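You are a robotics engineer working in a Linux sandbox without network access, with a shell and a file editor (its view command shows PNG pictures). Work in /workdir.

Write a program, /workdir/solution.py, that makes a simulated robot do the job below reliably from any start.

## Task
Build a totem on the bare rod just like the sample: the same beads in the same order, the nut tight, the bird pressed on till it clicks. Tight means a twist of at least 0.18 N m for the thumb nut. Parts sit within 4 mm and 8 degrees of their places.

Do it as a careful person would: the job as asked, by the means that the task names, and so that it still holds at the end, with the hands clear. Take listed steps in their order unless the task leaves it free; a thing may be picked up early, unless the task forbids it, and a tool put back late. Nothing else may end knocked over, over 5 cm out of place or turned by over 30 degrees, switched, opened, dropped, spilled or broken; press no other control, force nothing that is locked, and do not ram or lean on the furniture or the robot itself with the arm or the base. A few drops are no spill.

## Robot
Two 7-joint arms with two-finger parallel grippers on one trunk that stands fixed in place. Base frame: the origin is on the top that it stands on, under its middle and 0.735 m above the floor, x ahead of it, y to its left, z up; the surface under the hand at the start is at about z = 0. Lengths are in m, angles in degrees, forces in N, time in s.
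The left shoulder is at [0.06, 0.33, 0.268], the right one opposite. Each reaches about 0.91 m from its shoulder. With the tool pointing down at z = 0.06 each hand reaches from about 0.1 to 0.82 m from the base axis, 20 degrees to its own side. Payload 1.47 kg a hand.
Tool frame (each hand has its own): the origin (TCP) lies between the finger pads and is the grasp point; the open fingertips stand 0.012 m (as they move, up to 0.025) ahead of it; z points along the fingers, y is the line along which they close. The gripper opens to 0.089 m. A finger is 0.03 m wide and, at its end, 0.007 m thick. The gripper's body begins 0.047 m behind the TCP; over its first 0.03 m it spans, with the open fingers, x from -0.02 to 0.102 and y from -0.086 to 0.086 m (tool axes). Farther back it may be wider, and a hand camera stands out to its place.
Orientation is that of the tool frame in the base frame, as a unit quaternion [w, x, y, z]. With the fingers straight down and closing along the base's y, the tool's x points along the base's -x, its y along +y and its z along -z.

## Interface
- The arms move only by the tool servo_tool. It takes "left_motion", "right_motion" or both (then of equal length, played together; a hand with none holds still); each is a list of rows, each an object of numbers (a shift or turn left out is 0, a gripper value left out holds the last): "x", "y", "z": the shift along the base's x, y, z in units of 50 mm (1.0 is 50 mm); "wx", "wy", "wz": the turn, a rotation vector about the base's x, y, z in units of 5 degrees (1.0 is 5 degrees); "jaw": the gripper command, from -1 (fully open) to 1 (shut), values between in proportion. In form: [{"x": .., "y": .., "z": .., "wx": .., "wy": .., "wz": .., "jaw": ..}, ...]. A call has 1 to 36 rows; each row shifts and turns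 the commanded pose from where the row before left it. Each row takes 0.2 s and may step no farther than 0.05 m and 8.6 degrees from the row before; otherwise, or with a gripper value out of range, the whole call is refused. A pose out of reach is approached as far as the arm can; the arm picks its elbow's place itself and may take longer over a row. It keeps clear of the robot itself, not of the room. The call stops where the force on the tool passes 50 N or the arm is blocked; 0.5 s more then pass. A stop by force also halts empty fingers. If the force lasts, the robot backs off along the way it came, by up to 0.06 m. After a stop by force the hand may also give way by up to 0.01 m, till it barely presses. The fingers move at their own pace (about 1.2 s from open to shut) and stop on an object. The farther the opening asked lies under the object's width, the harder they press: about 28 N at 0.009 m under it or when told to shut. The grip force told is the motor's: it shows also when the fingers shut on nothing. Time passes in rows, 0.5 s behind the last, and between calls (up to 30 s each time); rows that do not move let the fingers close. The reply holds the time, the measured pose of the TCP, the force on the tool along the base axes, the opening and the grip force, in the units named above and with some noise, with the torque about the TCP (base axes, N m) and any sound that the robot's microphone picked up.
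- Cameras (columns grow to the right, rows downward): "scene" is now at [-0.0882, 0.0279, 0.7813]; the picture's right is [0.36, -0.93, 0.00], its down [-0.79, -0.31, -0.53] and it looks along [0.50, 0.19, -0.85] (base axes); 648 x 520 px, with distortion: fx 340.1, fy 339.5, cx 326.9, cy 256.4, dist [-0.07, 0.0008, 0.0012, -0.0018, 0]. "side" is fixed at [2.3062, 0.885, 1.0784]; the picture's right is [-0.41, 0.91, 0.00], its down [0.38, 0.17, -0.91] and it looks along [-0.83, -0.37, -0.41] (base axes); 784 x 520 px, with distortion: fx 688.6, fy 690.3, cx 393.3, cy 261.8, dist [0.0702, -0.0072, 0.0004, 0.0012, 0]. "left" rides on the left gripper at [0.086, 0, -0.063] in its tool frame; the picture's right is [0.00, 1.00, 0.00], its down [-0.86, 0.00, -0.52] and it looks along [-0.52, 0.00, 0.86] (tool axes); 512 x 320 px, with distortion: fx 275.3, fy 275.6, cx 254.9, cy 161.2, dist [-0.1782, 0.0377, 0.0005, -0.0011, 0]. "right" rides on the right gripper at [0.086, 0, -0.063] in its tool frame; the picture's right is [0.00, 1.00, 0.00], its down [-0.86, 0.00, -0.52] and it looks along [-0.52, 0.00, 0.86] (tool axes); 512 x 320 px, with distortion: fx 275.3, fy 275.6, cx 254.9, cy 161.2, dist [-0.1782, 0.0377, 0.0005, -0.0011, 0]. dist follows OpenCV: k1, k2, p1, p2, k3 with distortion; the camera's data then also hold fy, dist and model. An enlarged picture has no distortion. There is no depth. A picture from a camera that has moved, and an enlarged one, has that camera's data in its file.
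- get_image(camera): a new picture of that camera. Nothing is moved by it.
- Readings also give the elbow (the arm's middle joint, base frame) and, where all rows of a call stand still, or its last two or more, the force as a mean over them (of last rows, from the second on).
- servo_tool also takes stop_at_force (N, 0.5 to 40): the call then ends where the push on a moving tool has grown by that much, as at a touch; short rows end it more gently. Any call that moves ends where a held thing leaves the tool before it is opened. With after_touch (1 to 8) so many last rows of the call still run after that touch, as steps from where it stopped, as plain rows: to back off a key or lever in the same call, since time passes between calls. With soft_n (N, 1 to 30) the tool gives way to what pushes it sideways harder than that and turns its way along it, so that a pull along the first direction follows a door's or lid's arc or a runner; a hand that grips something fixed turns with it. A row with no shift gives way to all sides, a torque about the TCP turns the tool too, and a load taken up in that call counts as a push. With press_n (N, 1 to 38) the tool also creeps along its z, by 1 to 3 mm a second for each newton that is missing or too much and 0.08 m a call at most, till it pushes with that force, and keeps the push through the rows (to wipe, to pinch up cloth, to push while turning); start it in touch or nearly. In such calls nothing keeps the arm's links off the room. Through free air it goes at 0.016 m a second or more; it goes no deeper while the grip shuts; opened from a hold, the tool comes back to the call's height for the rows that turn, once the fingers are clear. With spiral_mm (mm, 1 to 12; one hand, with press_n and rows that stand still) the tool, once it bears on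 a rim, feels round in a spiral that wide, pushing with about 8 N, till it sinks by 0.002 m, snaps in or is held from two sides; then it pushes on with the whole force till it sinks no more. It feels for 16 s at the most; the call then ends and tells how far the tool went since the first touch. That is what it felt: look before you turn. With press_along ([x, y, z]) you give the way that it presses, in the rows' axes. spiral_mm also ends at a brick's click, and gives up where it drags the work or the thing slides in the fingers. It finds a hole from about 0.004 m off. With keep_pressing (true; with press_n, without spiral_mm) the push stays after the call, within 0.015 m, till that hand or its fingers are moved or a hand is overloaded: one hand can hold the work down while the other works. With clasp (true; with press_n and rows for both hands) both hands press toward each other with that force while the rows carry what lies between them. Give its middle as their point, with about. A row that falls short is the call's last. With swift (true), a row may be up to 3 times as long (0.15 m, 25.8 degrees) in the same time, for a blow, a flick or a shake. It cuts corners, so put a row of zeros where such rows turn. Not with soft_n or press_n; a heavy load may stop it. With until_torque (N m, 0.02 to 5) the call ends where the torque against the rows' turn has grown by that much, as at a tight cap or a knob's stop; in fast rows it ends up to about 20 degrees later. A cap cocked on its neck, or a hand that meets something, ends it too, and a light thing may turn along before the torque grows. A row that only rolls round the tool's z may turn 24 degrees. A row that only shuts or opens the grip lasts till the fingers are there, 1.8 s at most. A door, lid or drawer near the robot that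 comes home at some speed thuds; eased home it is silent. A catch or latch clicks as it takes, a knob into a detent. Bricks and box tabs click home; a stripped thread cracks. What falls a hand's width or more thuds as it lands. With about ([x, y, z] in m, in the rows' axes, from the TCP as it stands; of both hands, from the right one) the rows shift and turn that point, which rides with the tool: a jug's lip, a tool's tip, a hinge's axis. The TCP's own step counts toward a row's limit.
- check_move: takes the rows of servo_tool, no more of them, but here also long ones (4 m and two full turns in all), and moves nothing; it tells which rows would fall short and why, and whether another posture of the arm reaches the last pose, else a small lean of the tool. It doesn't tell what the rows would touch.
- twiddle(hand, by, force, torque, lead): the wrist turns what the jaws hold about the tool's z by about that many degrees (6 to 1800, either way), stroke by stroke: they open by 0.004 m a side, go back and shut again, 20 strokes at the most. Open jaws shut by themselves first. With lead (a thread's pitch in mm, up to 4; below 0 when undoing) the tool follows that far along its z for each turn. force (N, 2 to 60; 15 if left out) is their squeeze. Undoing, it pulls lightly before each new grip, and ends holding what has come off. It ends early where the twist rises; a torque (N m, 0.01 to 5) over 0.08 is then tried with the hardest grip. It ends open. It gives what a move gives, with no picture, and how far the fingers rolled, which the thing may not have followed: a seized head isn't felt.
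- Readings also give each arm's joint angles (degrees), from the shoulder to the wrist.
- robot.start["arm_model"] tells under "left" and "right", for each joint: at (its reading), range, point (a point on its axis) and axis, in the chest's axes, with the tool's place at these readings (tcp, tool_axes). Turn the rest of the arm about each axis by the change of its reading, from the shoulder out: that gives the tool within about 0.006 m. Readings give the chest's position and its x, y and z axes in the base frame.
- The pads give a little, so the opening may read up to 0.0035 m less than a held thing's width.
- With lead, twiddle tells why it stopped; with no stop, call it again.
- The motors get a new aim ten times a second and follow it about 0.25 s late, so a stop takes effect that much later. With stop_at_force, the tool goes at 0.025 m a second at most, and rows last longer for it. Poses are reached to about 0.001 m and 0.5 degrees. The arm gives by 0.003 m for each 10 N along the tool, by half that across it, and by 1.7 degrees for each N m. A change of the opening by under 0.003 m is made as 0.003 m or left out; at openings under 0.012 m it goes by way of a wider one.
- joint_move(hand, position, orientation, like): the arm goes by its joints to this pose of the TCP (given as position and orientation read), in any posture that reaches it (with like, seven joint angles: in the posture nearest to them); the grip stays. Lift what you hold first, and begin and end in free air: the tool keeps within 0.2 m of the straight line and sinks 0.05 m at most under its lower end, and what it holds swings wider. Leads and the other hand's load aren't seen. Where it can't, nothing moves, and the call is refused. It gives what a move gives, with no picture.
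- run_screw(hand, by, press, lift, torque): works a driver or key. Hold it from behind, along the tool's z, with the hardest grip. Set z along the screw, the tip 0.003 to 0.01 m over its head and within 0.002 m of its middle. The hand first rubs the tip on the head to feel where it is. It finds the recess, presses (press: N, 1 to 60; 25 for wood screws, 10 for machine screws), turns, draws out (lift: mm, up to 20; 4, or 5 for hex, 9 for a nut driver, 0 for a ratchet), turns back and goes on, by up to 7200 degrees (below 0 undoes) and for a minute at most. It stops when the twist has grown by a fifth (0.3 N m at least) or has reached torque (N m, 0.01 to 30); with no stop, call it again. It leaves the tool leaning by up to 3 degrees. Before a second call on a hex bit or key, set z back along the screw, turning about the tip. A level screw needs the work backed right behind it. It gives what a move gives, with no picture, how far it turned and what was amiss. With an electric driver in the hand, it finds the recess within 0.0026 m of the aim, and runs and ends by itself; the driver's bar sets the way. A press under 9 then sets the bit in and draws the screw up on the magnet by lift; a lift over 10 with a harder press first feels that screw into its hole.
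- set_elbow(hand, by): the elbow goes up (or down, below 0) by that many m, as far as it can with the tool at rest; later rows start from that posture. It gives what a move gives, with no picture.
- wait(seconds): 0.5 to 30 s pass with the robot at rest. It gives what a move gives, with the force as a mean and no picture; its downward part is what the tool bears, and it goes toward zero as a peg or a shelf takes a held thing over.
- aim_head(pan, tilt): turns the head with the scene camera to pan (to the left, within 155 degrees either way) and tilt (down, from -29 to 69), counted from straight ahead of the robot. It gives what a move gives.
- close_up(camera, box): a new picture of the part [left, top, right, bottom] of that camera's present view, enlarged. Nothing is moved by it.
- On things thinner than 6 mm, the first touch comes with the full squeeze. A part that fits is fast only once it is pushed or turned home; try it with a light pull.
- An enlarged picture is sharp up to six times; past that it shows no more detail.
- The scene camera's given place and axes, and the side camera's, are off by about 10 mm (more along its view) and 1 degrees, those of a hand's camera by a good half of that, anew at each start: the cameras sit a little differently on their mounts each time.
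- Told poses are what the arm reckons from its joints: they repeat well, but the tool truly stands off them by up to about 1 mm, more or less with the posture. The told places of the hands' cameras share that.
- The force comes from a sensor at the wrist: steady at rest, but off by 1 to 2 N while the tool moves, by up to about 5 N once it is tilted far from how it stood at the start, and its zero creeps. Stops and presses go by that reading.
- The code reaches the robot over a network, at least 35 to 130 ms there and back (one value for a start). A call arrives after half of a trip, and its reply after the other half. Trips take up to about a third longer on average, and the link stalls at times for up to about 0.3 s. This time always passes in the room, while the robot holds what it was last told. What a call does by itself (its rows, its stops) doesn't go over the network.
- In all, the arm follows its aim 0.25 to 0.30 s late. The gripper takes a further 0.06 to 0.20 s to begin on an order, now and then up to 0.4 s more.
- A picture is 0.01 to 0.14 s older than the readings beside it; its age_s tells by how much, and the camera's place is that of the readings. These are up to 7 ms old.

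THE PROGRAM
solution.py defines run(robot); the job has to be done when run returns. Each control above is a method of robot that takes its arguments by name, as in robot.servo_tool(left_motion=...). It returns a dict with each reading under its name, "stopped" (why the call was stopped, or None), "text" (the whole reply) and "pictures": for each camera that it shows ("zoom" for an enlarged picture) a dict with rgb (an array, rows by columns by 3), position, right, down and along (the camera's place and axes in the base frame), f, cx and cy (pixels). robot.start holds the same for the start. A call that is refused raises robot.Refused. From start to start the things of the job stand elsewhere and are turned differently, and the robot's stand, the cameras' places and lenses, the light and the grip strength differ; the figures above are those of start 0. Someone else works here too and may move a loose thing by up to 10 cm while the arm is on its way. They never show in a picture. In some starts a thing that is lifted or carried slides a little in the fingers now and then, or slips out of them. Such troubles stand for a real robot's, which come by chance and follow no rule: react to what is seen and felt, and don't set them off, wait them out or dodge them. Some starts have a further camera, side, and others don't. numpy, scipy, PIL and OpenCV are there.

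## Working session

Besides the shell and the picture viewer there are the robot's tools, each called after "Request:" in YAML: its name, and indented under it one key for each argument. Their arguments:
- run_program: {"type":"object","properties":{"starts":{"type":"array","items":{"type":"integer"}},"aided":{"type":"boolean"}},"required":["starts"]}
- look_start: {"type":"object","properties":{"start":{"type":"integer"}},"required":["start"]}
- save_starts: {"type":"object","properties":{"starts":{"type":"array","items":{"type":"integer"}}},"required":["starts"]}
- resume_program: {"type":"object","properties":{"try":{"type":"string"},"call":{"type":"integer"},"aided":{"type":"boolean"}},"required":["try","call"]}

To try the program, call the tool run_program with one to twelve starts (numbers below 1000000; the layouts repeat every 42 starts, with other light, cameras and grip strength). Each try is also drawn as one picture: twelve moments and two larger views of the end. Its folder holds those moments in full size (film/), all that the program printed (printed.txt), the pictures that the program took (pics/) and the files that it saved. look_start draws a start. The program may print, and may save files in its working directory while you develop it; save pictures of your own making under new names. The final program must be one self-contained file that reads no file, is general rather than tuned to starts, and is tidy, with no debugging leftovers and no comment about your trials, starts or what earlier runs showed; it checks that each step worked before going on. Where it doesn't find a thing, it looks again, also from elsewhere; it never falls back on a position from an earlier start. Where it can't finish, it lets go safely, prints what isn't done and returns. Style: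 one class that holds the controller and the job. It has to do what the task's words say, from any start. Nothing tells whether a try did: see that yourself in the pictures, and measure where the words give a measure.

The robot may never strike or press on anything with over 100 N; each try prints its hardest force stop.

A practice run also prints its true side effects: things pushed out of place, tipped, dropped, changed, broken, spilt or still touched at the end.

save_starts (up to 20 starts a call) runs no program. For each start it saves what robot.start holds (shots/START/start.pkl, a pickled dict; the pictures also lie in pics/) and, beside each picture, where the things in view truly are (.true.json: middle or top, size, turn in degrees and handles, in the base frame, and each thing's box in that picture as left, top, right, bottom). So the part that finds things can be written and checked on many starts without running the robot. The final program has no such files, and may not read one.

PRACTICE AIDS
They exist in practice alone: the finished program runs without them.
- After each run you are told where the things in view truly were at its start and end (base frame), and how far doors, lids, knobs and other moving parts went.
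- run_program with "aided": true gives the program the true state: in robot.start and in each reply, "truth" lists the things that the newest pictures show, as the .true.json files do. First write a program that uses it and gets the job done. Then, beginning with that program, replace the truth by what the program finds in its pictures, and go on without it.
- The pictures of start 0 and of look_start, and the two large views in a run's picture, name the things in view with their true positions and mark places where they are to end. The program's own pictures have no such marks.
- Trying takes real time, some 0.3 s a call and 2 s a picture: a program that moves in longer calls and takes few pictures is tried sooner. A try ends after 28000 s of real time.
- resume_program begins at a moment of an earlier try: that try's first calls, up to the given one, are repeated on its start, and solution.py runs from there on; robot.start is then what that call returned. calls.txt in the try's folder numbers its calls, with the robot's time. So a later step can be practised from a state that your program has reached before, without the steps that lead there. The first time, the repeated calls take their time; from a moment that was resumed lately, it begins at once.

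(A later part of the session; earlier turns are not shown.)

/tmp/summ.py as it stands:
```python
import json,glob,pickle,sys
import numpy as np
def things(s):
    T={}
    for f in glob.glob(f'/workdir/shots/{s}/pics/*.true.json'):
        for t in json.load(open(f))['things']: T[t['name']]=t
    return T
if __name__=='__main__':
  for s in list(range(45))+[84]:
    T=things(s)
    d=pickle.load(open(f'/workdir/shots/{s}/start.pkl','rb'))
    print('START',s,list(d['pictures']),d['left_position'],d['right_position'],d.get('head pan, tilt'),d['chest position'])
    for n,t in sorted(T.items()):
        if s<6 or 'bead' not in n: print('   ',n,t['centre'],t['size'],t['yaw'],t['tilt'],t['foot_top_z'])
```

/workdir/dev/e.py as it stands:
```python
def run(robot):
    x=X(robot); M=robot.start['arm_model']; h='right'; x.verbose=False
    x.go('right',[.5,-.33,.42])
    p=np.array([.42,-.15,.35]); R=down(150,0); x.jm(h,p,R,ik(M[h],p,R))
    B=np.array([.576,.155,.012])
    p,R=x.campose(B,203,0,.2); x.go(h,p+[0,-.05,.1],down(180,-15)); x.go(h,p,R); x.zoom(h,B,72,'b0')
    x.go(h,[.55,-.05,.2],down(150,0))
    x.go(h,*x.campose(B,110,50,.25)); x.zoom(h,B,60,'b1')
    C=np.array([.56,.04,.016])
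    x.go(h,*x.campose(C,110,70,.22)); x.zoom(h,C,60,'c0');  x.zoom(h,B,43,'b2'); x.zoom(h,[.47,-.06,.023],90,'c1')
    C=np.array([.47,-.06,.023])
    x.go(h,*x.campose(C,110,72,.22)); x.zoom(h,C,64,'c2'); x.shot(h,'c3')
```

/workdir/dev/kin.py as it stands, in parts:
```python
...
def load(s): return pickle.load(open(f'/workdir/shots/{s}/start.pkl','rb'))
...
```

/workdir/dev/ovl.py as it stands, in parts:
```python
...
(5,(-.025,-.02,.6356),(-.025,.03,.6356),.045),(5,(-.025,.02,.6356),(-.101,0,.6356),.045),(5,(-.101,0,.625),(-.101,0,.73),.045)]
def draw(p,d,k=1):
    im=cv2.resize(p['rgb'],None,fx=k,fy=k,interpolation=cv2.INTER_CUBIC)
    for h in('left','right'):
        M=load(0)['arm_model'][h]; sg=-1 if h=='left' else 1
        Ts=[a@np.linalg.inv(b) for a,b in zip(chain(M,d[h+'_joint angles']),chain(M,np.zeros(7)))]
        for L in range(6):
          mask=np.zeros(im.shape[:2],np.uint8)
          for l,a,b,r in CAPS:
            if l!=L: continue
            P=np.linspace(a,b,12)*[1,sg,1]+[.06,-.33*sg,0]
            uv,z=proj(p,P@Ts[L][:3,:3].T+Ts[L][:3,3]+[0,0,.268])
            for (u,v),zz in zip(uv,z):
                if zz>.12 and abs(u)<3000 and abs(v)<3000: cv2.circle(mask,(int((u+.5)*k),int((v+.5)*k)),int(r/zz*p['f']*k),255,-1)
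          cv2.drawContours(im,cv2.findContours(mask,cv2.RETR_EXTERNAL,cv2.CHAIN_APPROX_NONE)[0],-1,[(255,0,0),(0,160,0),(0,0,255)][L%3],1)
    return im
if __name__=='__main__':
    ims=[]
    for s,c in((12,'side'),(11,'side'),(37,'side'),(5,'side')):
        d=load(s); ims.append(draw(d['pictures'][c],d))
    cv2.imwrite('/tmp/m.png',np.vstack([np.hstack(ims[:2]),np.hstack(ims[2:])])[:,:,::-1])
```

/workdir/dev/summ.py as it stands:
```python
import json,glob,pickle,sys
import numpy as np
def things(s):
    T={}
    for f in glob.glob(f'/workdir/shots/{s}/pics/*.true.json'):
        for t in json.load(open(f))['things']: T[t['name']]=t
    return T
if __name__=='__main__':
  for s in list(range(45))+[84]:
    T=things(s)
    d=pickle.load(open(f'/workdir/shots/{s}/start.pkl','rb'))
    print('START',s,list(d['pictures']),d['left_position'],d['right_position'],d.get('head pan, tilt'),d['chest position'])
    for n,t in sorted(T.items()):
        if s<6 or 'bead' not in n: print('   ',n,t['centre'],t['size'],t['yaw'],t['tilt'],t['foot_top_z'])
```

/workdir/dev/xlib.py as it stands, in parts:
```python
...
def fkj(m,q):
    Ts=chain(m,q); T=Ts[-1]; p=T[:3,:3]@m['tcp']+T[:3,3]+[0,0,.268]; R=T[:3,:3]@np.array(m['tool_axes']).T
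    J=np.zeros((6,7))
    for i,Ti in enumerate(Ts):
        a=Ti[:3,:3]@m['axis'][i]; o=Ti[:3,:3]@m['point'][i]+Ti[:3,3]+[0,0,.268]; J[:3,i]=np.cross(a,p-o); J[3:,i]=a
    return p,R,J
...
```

View /tmp/m.png

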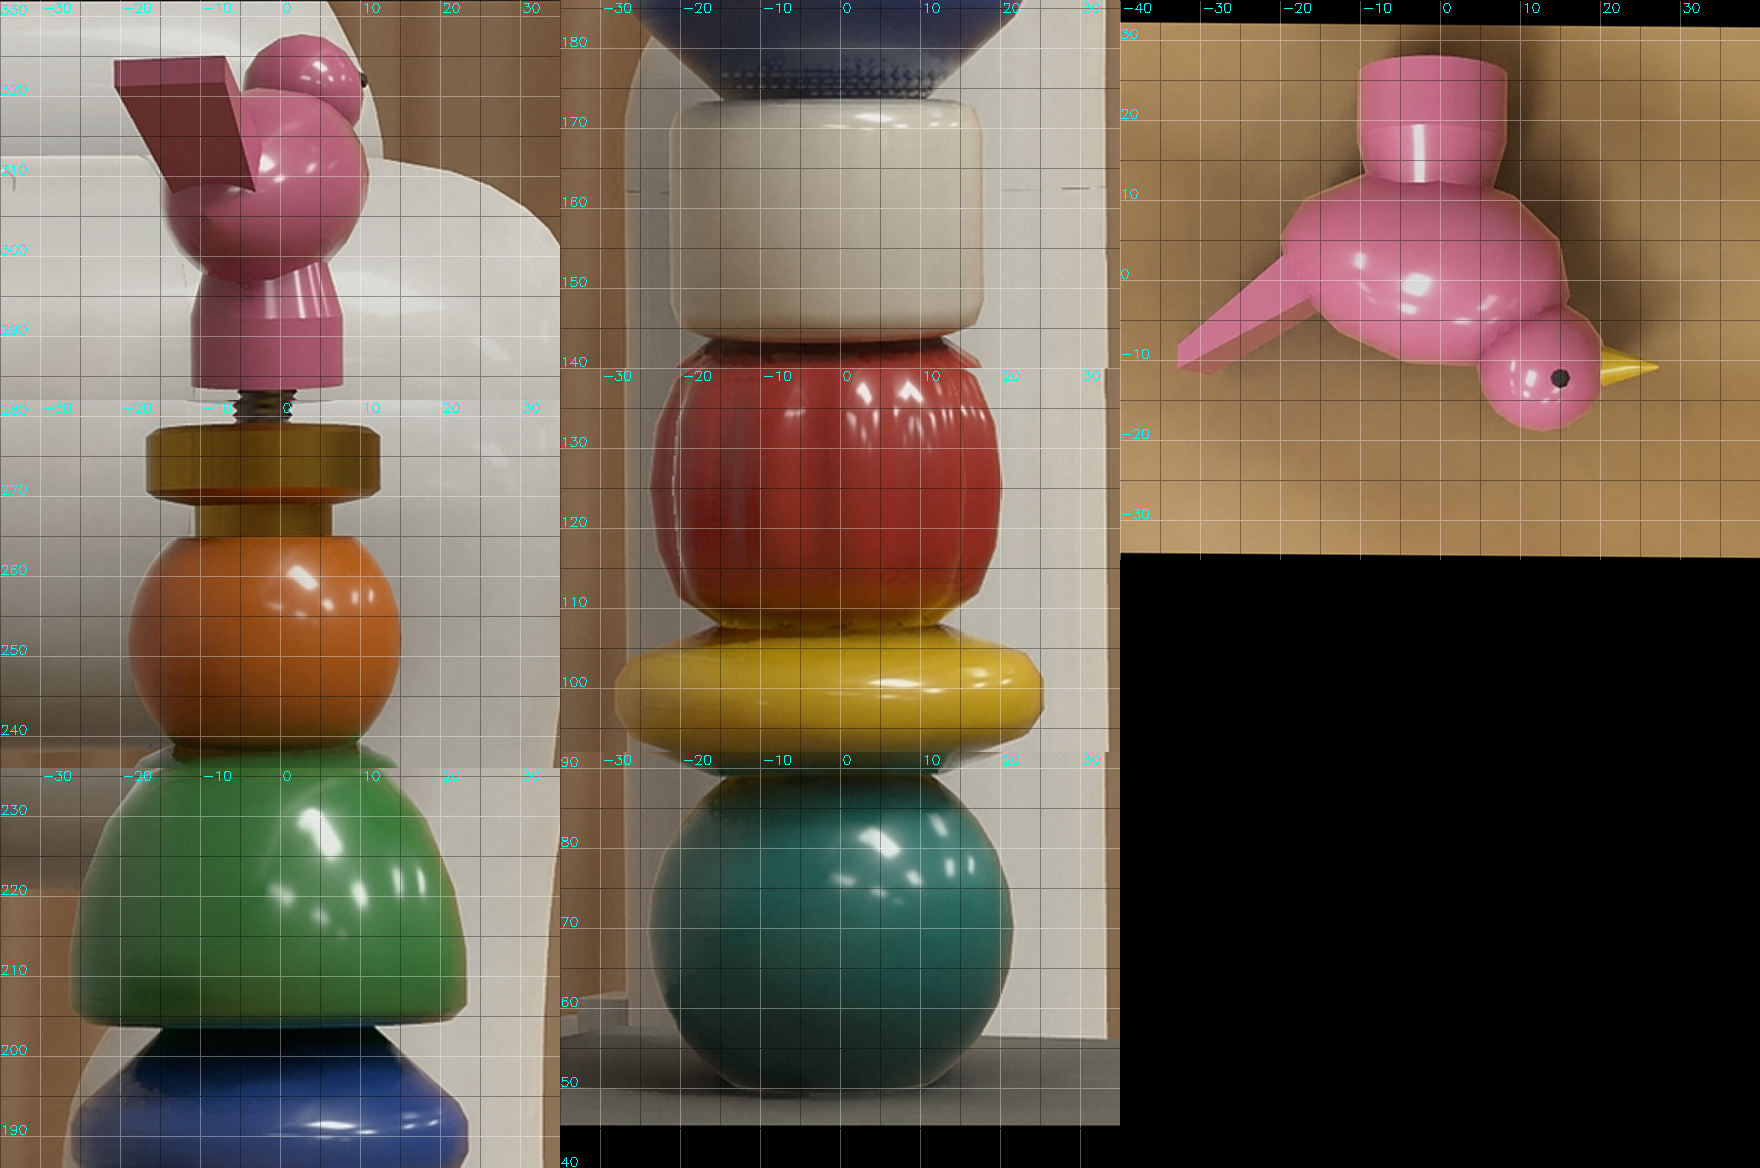

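```bash
cd /workdir; cat > /tmp/r.py <<'E'
import sys; sys.path.insert(0,'/workdir/dev')
from kin import *
from summ import things
np.set_printoptions(precision=3,suppress=True)
def ray(p,uv):
    K=np.array([[p['f'],0,p['cx']],[0,p['fy'],p['cy']],[0,0,1]])
    x,y=cv2.undistortPoints(np.array([[uv]],float),K,np.array(p['dist'])).ravel()
    return p['right']*x+p['down']*y+p['along']
def hit(p,uv,z): r=ray(p,uv); return p['position']+r*(z-p['position'][2])/r[2]
d=load(0)['pictures']; s=d['scene']
print('table',[hit(s,uv,0) for uv in ((283,172),(142,399),(631,271))])
print('wall',[hit(s,uv,-.735) for uv in ((218,250),(48,520),(257,197))])
a=ray(s,(540,140))[:2]; b=ray(d['side'],(120,260))[:2]
t=np.linalg.solve(np.c_[a,-b],d['side']['position'][:2]-s['position'][:2]); print('post',s['position'][:2]+a*t[0])
print('backwall',hit(d['side'],(640,375),-.735), hit(d['side'],(560,355),-.735))
seen={}
for k in range(42):
    T=things(k)
    if 'cone bead' in T:
        c=T['cone bead']; a=np.radians(c['yaw']-90); R=np.array([[np.cos(a),-np.sin(a)],[np.sin(a),np.cos(a)]])
        o=np.array([.56,.04])-R.T@c['centre'][:2]
        seen.setdefault((tuple(np.round(o,2)),c['yaw']-90),[]).append(k)
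for k,v in seen.items(): print(np.array(k[0]),k[1],v)
P=[]
for k in range(42):
    T=things(k)
    if 'cone bead' not in T: continue
    c=T['cone bead']; a=np.radians(c['yaw']-90); R=np.array([[np.cos(a),-np.sin(a)],[np.sin(a),np.cos(a)]])
    P+=[np.array([.56,.04])+R.T@(np.array(t['centre'][:2])-c['centre'][:2]) for t in T.values()]
print(np.min(P,0),np.max(P,0))
print('head',[ (np.round(load(k)['pictures']['scene']['position'],2)) for k in range(42) if 'head pan, tilt' in load(k)][:8])
E
python3 /tmp/r.py
```

```text
table [array([0.618, 0.455, 0.   ]), array([-0.124,  0.45 ,  0.   ]), array([ 0.636, -0.615,  0.   ])]
wall [array([ 0.625,  0.931, -0.735]), array([-0.688,  0.93 , -0.735]), array([ 1.037,  0.911, -0.735])]
post [ 1.162 -0.351]
backwall [-0.651  0.827 -0.735] [-0.671  0.457 -0.735]
[0. 0.] 0.0 [0, 17, 24, 29, 33]
[ 0.2 -0.3] -45.0 [2, 3, 5, 8, 9, 10, 11, 12, 16, 19, 20, 22, 25, 26, 27, 28, 30, 34, 35, 36, 37, 40, 41]
[ 0.2  -0.25] -45.0 [4]
[ 0.2  -0.35] -45.0 [6, 15, 31]
[ 0.  -0.2] 0.0 [7, 13, 21]
[ 0.  -0.1] 0.0 [14]
[ 0.2 -0.2] -45.0 [18, 38, 39]
[ 0.05 -0.15] 0.0 [23]
[ 0.1 -0.2] 0.0 [32]
[ 0.1   -0.203] [0.648 0.425]
head [array([-0.09,  0.03,  0.78]), array([-0.08,  0.  ,  0.78]), array([-0.08,  0.02,  0.79]), array([-0.07,  0.04,  0.8 ]), array([-0.07,  0.  ,  0.79]), array([-0.09,  0.05,  0.79]), array([-0.08,  0.02,  0.79]), array([-0.08,  0.01,  0.79])]
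```

```bash
cd /workdir; python3 - <<'E'
s=open('dev/ovl.py').read()
a=s.index('CAPS=');b=s.index('def draw')
s=s[:a]+'''CAPS=[(0,(0,0,-.25),(0,0,0),.054),(0,(0,0,0),(0,.03,0),.054),
(1,(0,.078,0),(0,.078,.125),.054),(1,(0,.07,.125),(0,0,.13),.054),(1,(0,0,.13),(0,0,.21),.05),
(2,(0,0,.21),(.0525,0,.293),.052),(2,(.0525,-.04,.293),(.0525,0.005,.293),.052),
(3,(.0525,-.078,.293),(-.025,-.07,.365),.05),(3,(-.025,-.06,.365),(-.025,0,.375),.048),(3,(-.025,0,.375),(-.025,0,.5),.045),
(4,(-.025,0,.5),(-.025,-.05,.58),.036),(4,(-.025,-.05,.58),(-.025,-.05,.6356),.04),
(5,(-.025,-.02,.6356),(-.025,.02,.6356),.045),(5,(-.025,.02,.6356),(-.101,0,.6356),.045),(5,(-.101,0,.625),(-.101,0,.73),.043)]
'''+s[b:s.index("if __name__")]+'''if __name__=='__main__':
    ims=[]
    for n in('a0','a7'):
        p,d=pickle.load(open(f'/workdir/runs/007_start12/{n}.pkl','rb')); ims.append(draw(p,d)[:,200:])
    for s,c in((0,'scene'),(7,'scene'),(9,'scene')):
        d=load(s); ims.append(draw(d['pictures'][c],d)[:,:584])
    p,d=pickle.load(open(f'/workdir/runs/007_start12/a6.pkl','rb')); ims.append(draw(p,d,1.625)[:520,100:684])
    cv2.imwrite('/tmp/m.png',np.vstack([np.hstack(ims[:3]),np.hstack(ims[3:])])[:,:,::-1])
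'''
open('dev/ovl.py','w').write(s)
E
python3 dev/ovl.py
```

```text
(no output)
```

View /tmp/m.png

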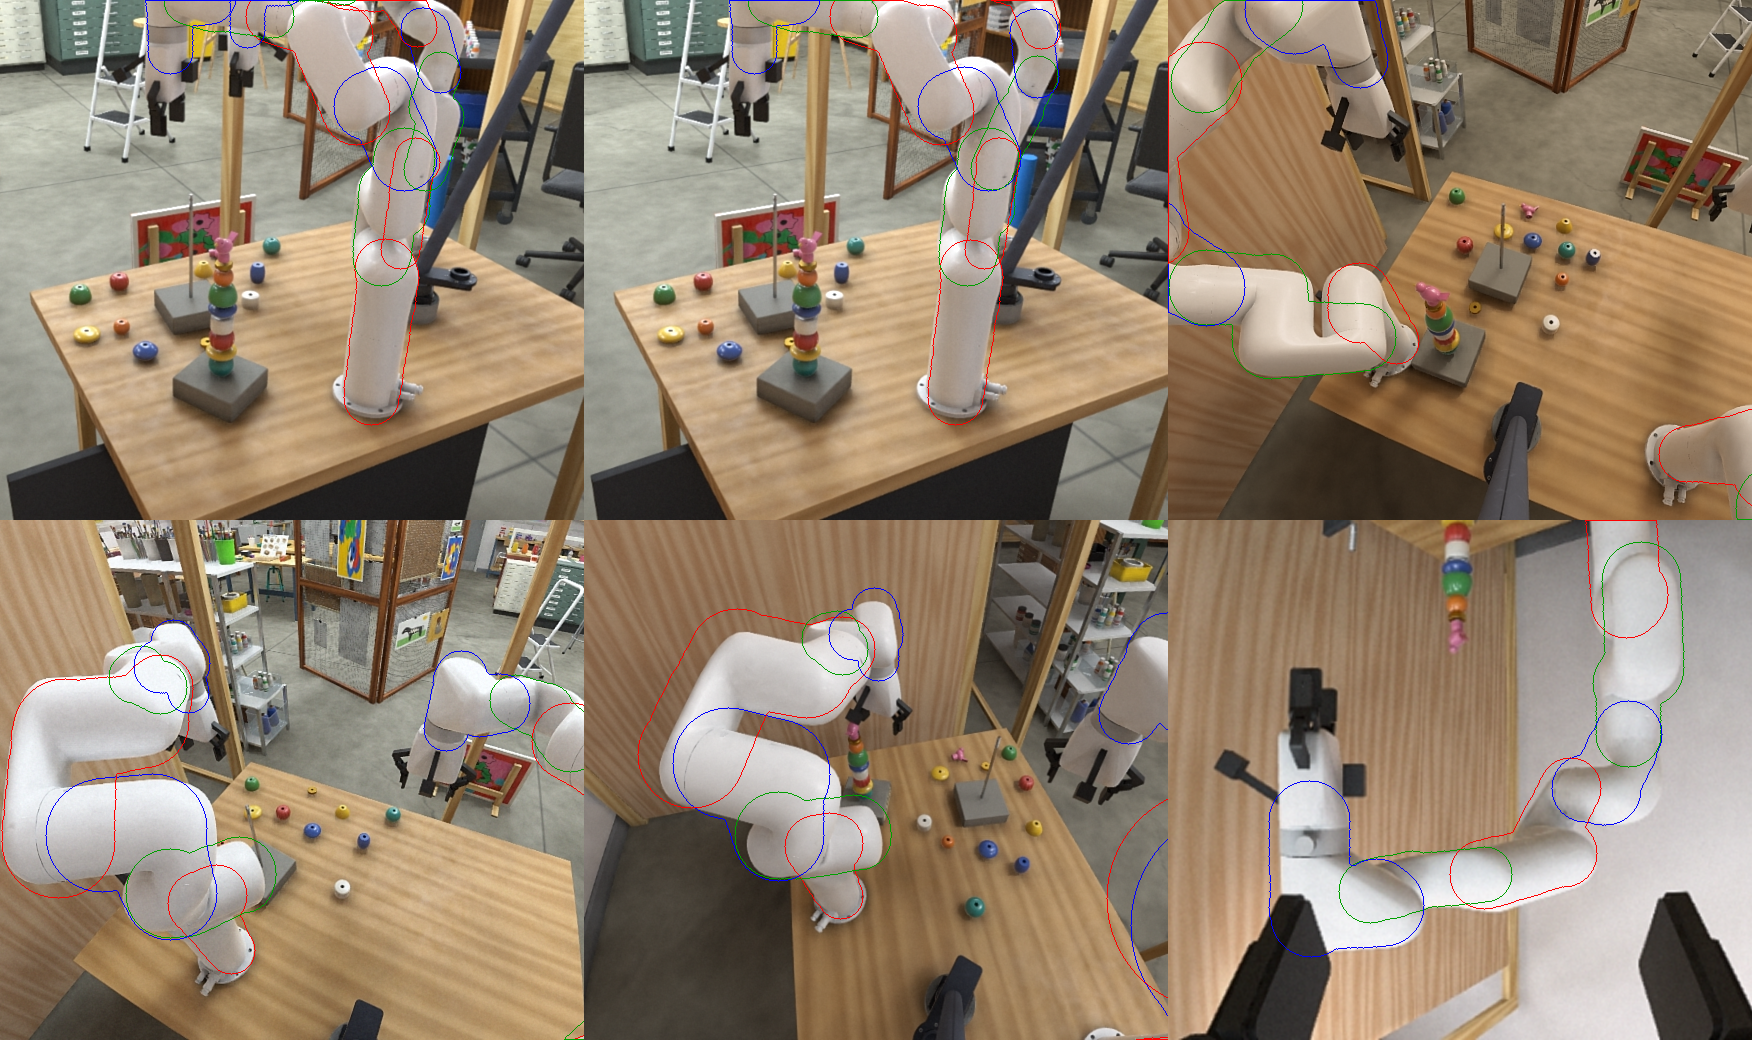

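```bash
mkdir -p /workdir/dev/parts; cd /workdir/dev; cat > parts/10_head.py <<'E'
"""Builds a bead totem like the sample: reads the sample, threads the beads, screws the nut tight, clicks the bird on."""
from types import SimpleNamespace as Record

import cv2
import numpy as np
from scipy.optimize import least_squares
from scipy.spatial.transform import Rotation


class TotemBuilder:
    """Controller and job. Lengths are in metres, joint angles in radians, directions of the tool in degrees."""

    HANDS = ("left", "right")
    UP = np.array([0.0, 0.0, 1.0])
    FULL_OPENING = 0.0888

    # The right arm's links with all joints at zero, from its shoulder: link, both ends, radius. The left one mirrors it.
    LINKS = (
        (0, (0, 0, -0.22), (0, 0, 0), 0.056), (0, (0, 0, 0), (0, 0.03, 0), 0.054),
        (1, (0, 0.074, 0), (0, 0.074, 0.125), 0.052), (1, (0, 0.07, 0.125), (0, 0, 0.13), 0.054),
        (1, (0, 0, 0.07), (0, 0, 0.21), 0.05),
        (2, (0, 0, 0.21), (0.0525, 0, 0.293), 0.054), (2, (0.0525, -0.04, 0.293), (0.0525, 0.005, 0.293), 0.054),
        (3, (0.0525, -0.078, 0.293), (-0.025, -0.07, 0.365), 0.052), (3, (-0.025, -0.06, 0.365), (-0.025, 0, 0.375), 0.05),
        (3, (-0.025, 0, 0.375), (-0.025, 0, 0.5), 0.047),
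        (4, (-0.025, 0, 0.5), (-0.025, -0.05, 0.58), 0.04), (4, (-0.025, -0.05, 0.58), (-0.025, -0.05, 0.636), 0.042),
        (5, (-0.025, -0.02, 0.636), (-0.025, 0.02, 0.636), 0.045), (5, (-0.025, 0.02, 0.636), (-0.101, 0, 0.636), 0.046),
        (5, (-0.101, 0, 0.625), (-0.101, 0, 0.71), 0.044),
    )
    # Balls (x, y, z, radius) in the tool frame that cover the gripper's body and its camera.
    PALM = (
        (0, 0.03, -0.075, 0.03), (0, -0.03, -0.075, 0.03), (0, 0, -0.075, 0.03), (0, 0.02, -0.11, 0.036),
        (0, -0.02, -0.11, 0.036), (0, 0, -0.15, 0.046), (-0.042, 0, -0.1, 0.027), (0.088, 0, -0.078, 0.022),
        (0.058, 0, -0.108, 0.014),
    )
    # The head's mast: foot, top and radius.
    MAST = (((0, 0, 0), (0.02, 0, 0.1), 0.06), ((0.04, 0, 0.1), (-0.09, 0.02, 0.62), 0.04),
            ((-0.09, 0.02, 0.62), (-0.09, 0.02, 0.8), 0.06))

    BASE_SIDE, BASE_TOP, ROD_TOP, ROD_RADIUS, TOTEM_TOP = 0.13, 0.045, 0.288, 0.004, 0.328
E
cat > parts/30_kin.py <<'E'

    # ------------------------------------------------------------------ kinematics

    @staticmethod
    def turn(axis, degrees):
        """Rotation matrix (or a stack of them) about one coordinate axis."""
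        angle = np.radians(np.asarray(degrees, float))
        return Rotation.from_rotvec(angle[..., None] * np.eye(3)["xyz".index(axis)]).as_matrix()

    def facing(self, yaw, tilt=0.0):
        """Tool axes with the fingers down, leaning by tilt toward the heading yaw; the camera looks that way."""
        return self.turn("z", yaw) @ self.turn("y", 180 - np.asarray(tilt, float))

    @staticmethod
    def balls_along(capsules):
        """Rows of (x, y, z, radius) that fill the given capsules."""
        return np.vstack([np.linspace((*a, r), (*b, r), 2 + int(np.linalg.norm(np.subtract(a, b)) / r))
                          for a, b, r in capsules])

    def load_arm(self, hand):
        """The arm's model, turned back to the posture with all joints at zero."""
        model = self.robot.start["arm_model"][hand]
        chest = np.array(self.state["chest position"])
        axis = np.array(model["axis"]) / np.linalg.norm(model["axis"], axis=1, keepdims=True)
        told = Record(point=np.array(model["point"]) + chest, axis=axis)
        R, t = (part[0] for part in self.chain(told, -np.radians([model["at"]])))
        arm = Record(point=np.einsum("jab,jb->ja", R, told.point) + t, axis=np.einsum("jab,jb->ja", R, axis),
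                     tcp=R[6] @ (model["tcp"] + chest) + t[6], tool=R[6] @ np.transpose(model["tool_axes"]),
                     range=np.radians(model["range"]))
        groups = [self.balls_along([capsule[1:]]) for capsule in self.LINKS]
        arm.link = np.concatenate([[capsule[0]] * len(group) for capsule, group in zip(self.LINKS, groups)])
        arm.balls = np.vstack(groups) * [1, np.sign(arm.axis[0, 2]), 1, 1] + [*arm.point[0], 0]
        return arm

    @staticmethod
    def chain(arm, q):
        """Rotation and shift of each link for a stack of postures."""
        R, t = np.empty((len(q), 7, 3, 3)), np.empty((len(q), 7, 3))
        last_R, last_t = np.eye(3), np.zeros(3)
        for j in range(7):
            K = np.cross(np.eye(3), arm.axis[j])
            step = np.eye(3) + np.sin(q[:, j, None, None]) * K + (1 - np.cos(q[:, j, None, None])) * (K @ K)
            t[:, j] = last_t = last_t + (last_R @ (arm.point[j] - step @ arm.point[j])[..., None])[..., 0]
            R[:, j] = last_R = last_R @ step
        return R, t

    def forward(self, hand, q):
        """Tool position, tool axes and Jacobian for a stack of postures."""
        arm = self.arms[hand]
        R, t = self.chain(arm, q)
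        p = R[:, 6] @ arm.tcp + t[:, 6]
        axis = (R @ arm.axis[..., None])[..., 0]
        lever = p[:, None] - (R @ arm.point[..., None])[..., 0] - t
        return p, R[:, 6] @ arm.tool, np.concatenate([np.cross(axis, lever), axis], axis=2).transpose(0, 2, 1)

    def newton(self, hand, q, p, R, damping, fixed_swivel=False):
        """One least-motion step toward the poses, as the robot's own servo takes it; also the error before it."""
        at, axes, J = self.forward(hand, q)
        error = np.hstack([p - at, Rotation.from_matrix(R @ axes.transpose(0, 2, 1), assume_valid=True).as_rotvec()])
        if fixed_swivel:
            J[:, :, 2] = 0
        Jt = J.transpose(0, 2, 1)
        step = (Jt @ np.linalg.solve(J @ Jt + damping * np.eye(6), error[..., None]))[..., 0]
        return q + step / np.maximum(1, np.abs(step).max(axis=1, keepdims=True) / 0.5), np.linalg.norm(error, axis=1)

    def slack(self, hand, q):
        """Degrees left before a joint nears its end or the arm is stretched."""
        low, high = self.arms[hand].range.T
        to_end = np.degrees(np.minimum(q - low, high - q)).min(axis=-1)
        return np.minimum(to_end - 14, np.degrees(q[..., 3]) - 32)

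    def postures(self, hand, p, R):
        """Postures with all sorts of elbow places that reach the poses, and the index of the pose of each."""
        arm = self.arms[hand]
        side = np.sign(arm.axis[0, 2])
        seeds = np.radians([[-swivel / 2, 25, swivel, 100, wrist, 70, 0] for swivel in (-110, -70, -35, 0, 35, 70, 110)
                            for wrist in (-40, 40)] + [[150 * s, -25, -150 * s, 100, 0, 70, 0] for s in (-1, 1)])
        index = np.repeat(np.arange(len(p)), len(seeds) + 1)
        p, R = p[index], R[index]
        q = np.tile(np.vstack([seeds, self.joints(hand)]), (len(index) // (len(seeds) + 1), 1))
        reach = p - 0.25 * R[:, :, 2] - arm.point[0]
        aimed = np.arange(len(q)) % (len(seeds) + 1) < len(seeds)
        q[:, 0] += aimed * side * np.arctan2(reach[:, 1], reach[:, 0])
        twist = self.forward(hand, q)[1].transpose(0, 2, 1) @ R
        q[:, 6] += side * np.arctan2(twist[:, 1, 0] - twist[:, 0, 1], twist[:, 0, 0] + twist[:, 1, 1])
        for damping in [1e-2] * 8 + [1e-3] * 6 + [1e-5] * 6:
            q, error = self.newton(hand, q, p, R, damping, fixed_swivel=True)
        q = (q + np.pi) % (2 * np.pi) - np.pi
        good = (error < 1e-3) & (self.slack(hand, q) > 0)
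        _, first = np.unique(np.c_[index, np.round(q * 4)][good], axis=0, return_index=True)
        return q[good][first], index[good][first]

    def follow(self, hand, q, p, R):
        """Postures along straight tool moves from q to the poses, and which of the moves the arm can make."""
        p0, R0, _ = self.forward(hand, q)
        spin = Rotation.from_matrix(R @ R0.transpose(0, 2, 1)).as_rotvec()
        steps = int(max(np.linalg.norm(p - p0, axis=1).max() / 0.02, np.linalg.norm(spin, axis=1).max() / 0.12)) + 1
        path, able = [q], np.ones(len(q), bool)
        for share in np.linspace(0, 1, steps + 1)[1:]:
            aim = p0 + share * (p - p0), Rotation.from_rotvec(share * spin).as_matrix() @ R0
            for _ in range(3):
                q, error = self.newton(hand, q, *aim, 1e-6)
            able &= (error < 1e-3) & (np.abs(q - path[-1]).max(axis=1) < 0.3)
            path.append(q)
        return np.stack(path, axis=1), able

    # ------------------------------------------------------------------ clearance

    @staticmethod
    def fingertip(opening):
        """How far the fingertips stand ahead of the TCP at this opening."""
        return 0.055 * np.sqrt(1 - (opening / 0.112 - 0.148) ** 2) - 0.030

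    def hand_balls(self, opening, load):
        """Balls in the tool frame for the gripper and its load, and which of them may come close to the work."""
        tip, half = self.fingertip(opening), opening / 2
        fingers = [(x, side * (half + 0.006), tip - back, 0.008)
                   for side in (-1, 1) for x in (-0.009, 0.009) for back in (0.007, 0.021, 0.035)]
        knuckles = [(0, side * y, tip - back, 0.015)
                    for side in (-1, 1) for y, back in ((half + 0.013, 0.055), (0.04 + 0.38 * opening, 0.078))]
        fine = fingers + ([(*load.position, load.kind.reach)] if load else [])
        return np.array(fine + knuckles + list(self.PALM)), len(fine)

    def body(self, hand, q, opening=None, load=None):
        """Centres and radii of the balls that cover an arm in a stack of postures, and their links (6: hand, 7: fingers)."""
        arm = self.arms[hand]
        tool, fine = self.hand_balls(self.opening(hand) if opening is None else opening, load)
        link = np.r_[arm.link, [7] * fine, [6] * (len(tool) - fine)]
        rest = np.vstack([arm.balls[:, :3], tool[:, :3] @ arm.tool.T + arm.tcp])
        R, t = self.chain(arm, q)
        centres = np.empty((len(q), len(link), 3))
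        for j in range(7):
            mine = np.minimum(link, 6) == j
            centres[:, mine] = rest[mine] @ R[:, j].transpose(0, 2, 1) + t[:, j, None]
        return centres, np.r_[arm.balls[:, 3], tool[:, 3]], link

    def columns(self, spare=()):
        """What stands on the table, as upright cylinders (x, y, radius, top)."""
        columns = []
        for name, thing in self.things.items():
            if name not in ("stand", "sample"):
                if name not in spare:
                    columns.append((*thing.position[:2], thing.kind.reach, thing.position[2] + thing.kind.rise))
                continue
            x, y = thing.position[:2]
            columns.append((x, y, 0.067, self.BASE_TOP))
            for corner in ((1, 1), (1, -1), (-1, 1), (-1, -1)):
                columns.append((*(thing.position + 0.043 * thing.axes @ (*corner, 0))[:2], 0.031, self.BASE_TOP))
            if name == "sample":
                columns.append((x, y, 0.03, self.TOTEM_TOP))
            elif name not in spare:
                columns.append((x, y, 0.034 if self.crowned else 0.006, self.TOTEM_TOP if self.crowned else self.ROD_TOP))
                columns.append((x, y, 0.029, self.stack_top()))
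        return np.reshape(columns, (-1, 4))

    @staticmethod
    def ball_gaps(centres, radii, others, other_radii):
        """Gap from each ball to the nearest of the other balls."""
        square = ((centres ** 2).sum(-1)[..., None] + (others ** 2).sum(-1)[..., None, :]
                  - 2 * centres @ np.swapaxes(others, -1, -2))
        return (np.sqrt(np.maximum(square, 0)) - other_radii).min(axis=-1) - radii

    def clearance(self, hand, q, opening=None, load=None, spare=(), floor=0.0):
        """Room to spare for each ball of the arm in each posture, beyond the margin that it needs."""
        shape = q.shape[:-1]
        centres, radii, link = self.body(hand, q.reshape(-1, 7), opening, load)
        centres = centres.astype(np.float32)
        x, y, z = centres.transpose(2, 0, 1)
        if not {"stand", "sample"} <= self.things.keys():
            floor = self.TOTEM_TOP
        room = np.where((link < 2) | ((link == 7) & (floor == 0)), 1, z - radii - floor)
        for cx, cy, radius, top in self.columns(spare).astype(np.float32):
            out, above = np.hypot(x - cx, y - cy) - radius, z - top
            room = np.minimum(room, np.where((out > 0) & (above > 0), np.hypot(out, above), np.maximum(out, above)) - radii)
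        other = self.HANDS[hand == "left"]
        others, other_radii, _ = self.body(other, self.joints(other)[None], load=self.held[other])
        robot = np.vstack([np.c_[others[0], other_radii + 0.02], self.balls_along(self.MAST)])
        robot = robot[robot[:, 3] > 0.03].astype(np.float32)
        room = np.minimum(room, self.ball_gaps(centres, radii, robot[:, :3], robot[:, 3]))
        for far, near in ((link > 5, link < 4), ((link == 4) | (link == 5), link < 2)):
            room[:, far] = np.minimum(room[:, far], self.ball_gaps(centres[:, far], radii[far], centres[:, near], radii[near]))
        # The room beyond the table is unseen, so the arms stay near their bases and the work.
        known = np.array([*(arm.point[0, :2] for arm in self.arms.values()), (0.45, -0.1), (0.45, 0.25),
                          *(thing.position[:2] for thing in self.things.values())], np.float32)
        room = np.minimum(room, 0.42 - 2 * radii - self.ball_gaps(centres[..., :2], radii, known, 0))
        margin = np.select([link == 7, link == 6, link < 2], [0.003, 0.008, 0.006], 0.012)
        return np.where(link == 0, 1, room - margin).reshape(*shape, -1)

    # ------------------------------------------------------------------ planning

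    def route(self, hand, goal):
        """Postures to pass on a free way to the goal with the joints moving evenly, or None."""
        start, load = self.joints(hand), self.held[hand]

        def room(q):
            return self.clearance(hand, q, load=load, floor=0.05)

        need = np.minimum(0.02, room(np.array([start, goal])).min(axis=0) - 0.002)

        def free(a, b):
            steps = int(np.abs(a - b).max() / 0.05) + 2
            return all((room(np.linspace(a, b, steps)[first::4]) >= need).all() for first in range(min(4, steps)))

        if free(start, goal):
            return [goal]
        ends = np.array([start, goal])
        p, R, _ = self.forward(hand, ends)
        raised = [self.follow(hand, ends, p + [0, 0, rise], R)[0][:, -1] for rise in (0.08, 0.16, 0.24, 0.32)]
        share = self.dice.uniform(0, 1, (600, 1))
        vias = start + share * (goal - start) + self.dice.normal(size=(600, 7)) * self.dice.uniform(0.1, 0.6, (600, 1))
        vias = np.vstack([*raised, vias])
        vias = vias[(self.slack(hand, vias) > -6) & (room(vias) >= np.maximum(need, 0.01)).all(axis=1)]
        weight = np.array([1, 1, 1, 1, 0.7, 0.7, 0.3])
        detour = sum(np.linalg.norm((vias - end) * weight, axis=1) for end in ends)
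        first, second = [], []
        for via in vias[np.argsort(detour)[:120]]:
            out, on = free(start, via), free(via, goal)
            if out and on:
                return [via, goal]
            if out or on:
                (first if out else second).append(via)
        pairs = sorted(((a, b) for a in first for b in second), key=lambda pair: np.linalg.norm(pair[0] - pair[1]))
        return next(([a, b, goal] for a, b in pairs[:120] if free(a, b)), None)

    def plan(self, hand, p, R, cost, back=None, opening=None, spare=()):
        """Chooses among tool poses one that the arm can take, coming straight from the pose shifted by back.

        Gives the chosen index and the postures that lead to the shifted pose, or None.
        """
        q, index = self.postures(hand, p, R)
        opening = self.opening(hand) if opening is None else opening
        load = self.held[hand]
        room = self.clearance(hand, q, opening, load, spare).min(axis=1, initial=1)
        effort = np.linalg.norm((q - self.joints(hand)) * [1, 1, 1, 1, 0.7, 0.7, 0.3], axis=1)

        def price(room, slack):
            return cost[index] + 0.4 * effort + 80 * np.maximum(0.025 - room, 0) + 0.06 * np.maximum(12 - slack, 0)

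        keep = np.argsort(np.where(room > 0, price(room, self.slack(hand, q)), np.inf))[:min(150, (room > 0).sum())]
        if not len(keep):
            return None
        q, index, effort, room = q[keep], index[keep], effort[keep], room[keep]
        slack = self.slack(hand, q)
        if back is not None:
            path, able = self.follow(hand, q, (p + back)[index], R[index])
            room = np.where(able, self.clearance(hand, path, opening, load, spare).min(axis=(1, 2)), -1)
            slack, q = self.slack(hand, path).min(axis=1), path[:, -1]
        usable = (room > 0) & (slack > 0)
        for best in np.argsort(np.where(usable, price(room, slack), np.inf))[:min(6, usable.sum())]:
            way = self.route(hand, q[best])
            if way:
                return index[best], way
        return None
E
python3 -c "
from scipy.spatial.transform import Rotation
import inspect; print(Rotation.from_matrix.__doc__[:1500])"
```

```text
Rotation.from_matrix(cls, matrix)

Initialize from rotation matrix.

Rotations in 3 dimensions can be represented with 3 x 3 orthogonal
matrices [1]_. If the input is not orthogonal, an approximation is
created by orthogonalizing the input matrix using the method described
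in [2]_, and then converting the orthogonal rotation matrices to
quaternions using the algorithm described in [3]_. Matrices must be
right-handed.

Parameters
----------
matrix : array_like, shape (N, 3, 3) or (3, 3)
    A single matrix or a stack of matrices, where ``matrix[i]`` is
    the i-th matrix.

Returns
-------
rotation : `Rotation` instance
    Object containing the rotations represented by the rotation
    matrices.

References
----------
.. [1] https://en.wikipedia.org/wiki/Rotation_matrix#In_three_dimensions
.. [2] https://en.wikipedia.org/wiki/Orthogonal_Procrustes_problem
.. [3] F. Landis Markley, "Unit Quaternion from Rotation Matrix",
       Journal of guidance, control, and dynamics vol. 31.2, pp.
       440-442, 2008.

Examples
--------
>>> from scipy.spatial.transform import Rotation as R
>>> import numpy as np

Initialize a single rotation:

>>> r = R.from_matrix([
... [0, -1, 0],
... [1, 0, 0],
... [0, 0, 1]])
>>> r.single
True
>>> r.as_matrix().shape
(3, 3)

Initialize multiple rotations in a single object:

>>> r = R.from_matrix([
... [
...     [0, -1, 0],
...     [1, 0, 0],
...     [0, 0, 1],
... ],
... [
...     [1, 0, 0],
...     [0, 0, -1],
...     [0, 1, 0],
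... ]])
>>> r.as_mat
```

```bash
cd /workdir/dev; python3 - <<'E'
s=open('parts/30_kin.py').read()
s=s.replace("Rotation.from_matrix(R @ axes.transpose(0, 2, 1), assume_valid=True).as_rotvec()","self.spin(axes, R)")
s=s.replace("spin = Rotation.from_matrix(R @ R0.transpose(0, 2, 1)).as_rotvec()","spin = self.spin(R0, R)")
s=s.replace('''    def facing(self''','''    @staticmethod
    def spin(before, after):
        """Rotation vector (or a stack of them) that turns one set of axes into another."""
        E = after @ np.swapaxes(before, -1, -2)
        sine = (E[..., [2, 0, 1], [1, 2, 0]] - E[..., [1, 2, 0], [2, 0, 1]]) / 2
        size = np.linalg.norm(sine, axis=-1, keepdims=True) + 1e-12
        return sine / size * np.arctan2(size, (np.trace(E, axis1=-2, axis2=-1)[..., None] - 1) / 2)

    def facing(self''')
open('parts/30_kin.py','w').write(s)
E
cat > reach.py <<'E'
import sys,time; sys.path.insert(0,'/workdir/dev')
from kin import load
from summ import things
exec(open('/workdir/dev/parts/10_head.py').read()+open('/workdir/dev/parts/30_kin.py').read())
np.set_printoptions(precision=3,suppress=True,linewidth=150)
class Off(TotemBuilder):
    def __init__(s,k):
        s.state=load(k); s.robot=Record(start=s.state); s.arms={h:s.load_arm(h) for h in s.HANDS}
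        s.q={h:np.radians(s.state[h+'_joint angles']) for h in s.HANDS}; s.held=dict(left=None,right=None); s.crowned=False; s.dice=np.random.default_rng(0)
        s.things={}
        for n,t in things(k).items():
            n=n.split()[0]; n={'totem':'stand','thumb':'nut'}.get(n,n); p=np.array(t['centre'])
            if n in('stand','sample'): p[2]=0
            s.things[n]=Record(position=p,axes=s.turn('z',t['yaw']),kind=Record(reach=t['size'][0]/2,rise=t['size'][2]/2 if n!='bird' else .014),size=t['size'],yaw=t['yaw'])
    def joints(s,h): return s.q[h]
    def opening(s,h): return .06
    def stack_top(s): return s.top
order='ball saucer melon drum diamond bell berry nut bird'.split()
for k in map(int,sys.argv[1:]) if len(sys.argv)>1 else range(42):
    o=Off(k); t0=time.time(); o.top=.045
    o.q['right']=np.radians([0,-30,0,125,0,85,0.]); h='left'
    p,R,_=o.forward(h,o.q[h][None]); path,able=o.follow(h,o.q[h][None],np.array([[*p[0,:2],.39]]),R)
    out=[f'lift {able[0]} {o.clearance(h,path).min():.3f}']; o.q[h]=path[0,-1]
    for n in order:
        if n not in o.things: continue
        t=o.things[n]; w=min(.0888,t.size[0]+.014)
        if n=='bird':
            tilt=np.array([0,15,30,45.]); yaw=np.full(4,t.yaw-90); R=o.facing(yaw,-tilt); z=.026; cost=tilt*0
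            R=o.facing(yaw,tilt)@o.turn('z',180)
        else:
            yaw,tilt=[a.ravel() for a in np.meshgrid(np.arange(0,360,15.),[0,-15,15,-30.])]; R=o.facing(yaw,tilt); cost=np.abs(tilt)/15+2*(tilt!=0)
        p=np.tile([*t.position[:2],.026],(len(R),1))
        r=o.plan(h,p,R,cost,back=np.array([0,0,.08]),opening=w,spare=(n,))
        if r is None: out.append(n+':FAIL'); del o.things[n]; continue
        o.q[h]=r[1][-1]; tl=tilt[r[0]]; del o.things[n]
        yaw=np.arange(0,360,15.); R=o.facing(yaw,90-tl if n=='bird' else tl); p=np.tile([*o.things['stand'].position[:2],.26 if n!='bird' else .31],(len(R),1))
        o.held[h]=Record(position=[0,0,.012],kind=t.kind)
        r2=o.plan(h,p,R,yaw*0,back=np.array([0,0,.08]),opening=w,spare=('stand',)); o.held[h]=None
        if r2 is None: out.append(n+':THREADFAIL'); continue
        o.q[h]=r2[1][-1]; o.top+=t.size[2]
        if tl or n=='bird' or len(r[1])+len(r2[1])>4: out.append(f'{n}:{tl:.0f}/{len(r[1])}{len(r2[1])}')
    print(k,f'{time.time()-t0:.0f}s',*out,flush=True)
E
OMP_NUM_THREADS=1 python3 reach.py
```

```text
0 8s lift True 0.050 nut:FAIL bird:0/12Traceback (most recent call last):
  File "/workdir/dev/reach.py", line 33, in <module>
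    r=o.plan(h,p,R,cost,back=np.array([0,0,.08]),opening=w,spare=(n,))
  File "<string>", line 280, in plan
  File "<string>", line 234, in clearance
ValueError: cannot reshape array of size 0 into shape (0,newaxis)
```

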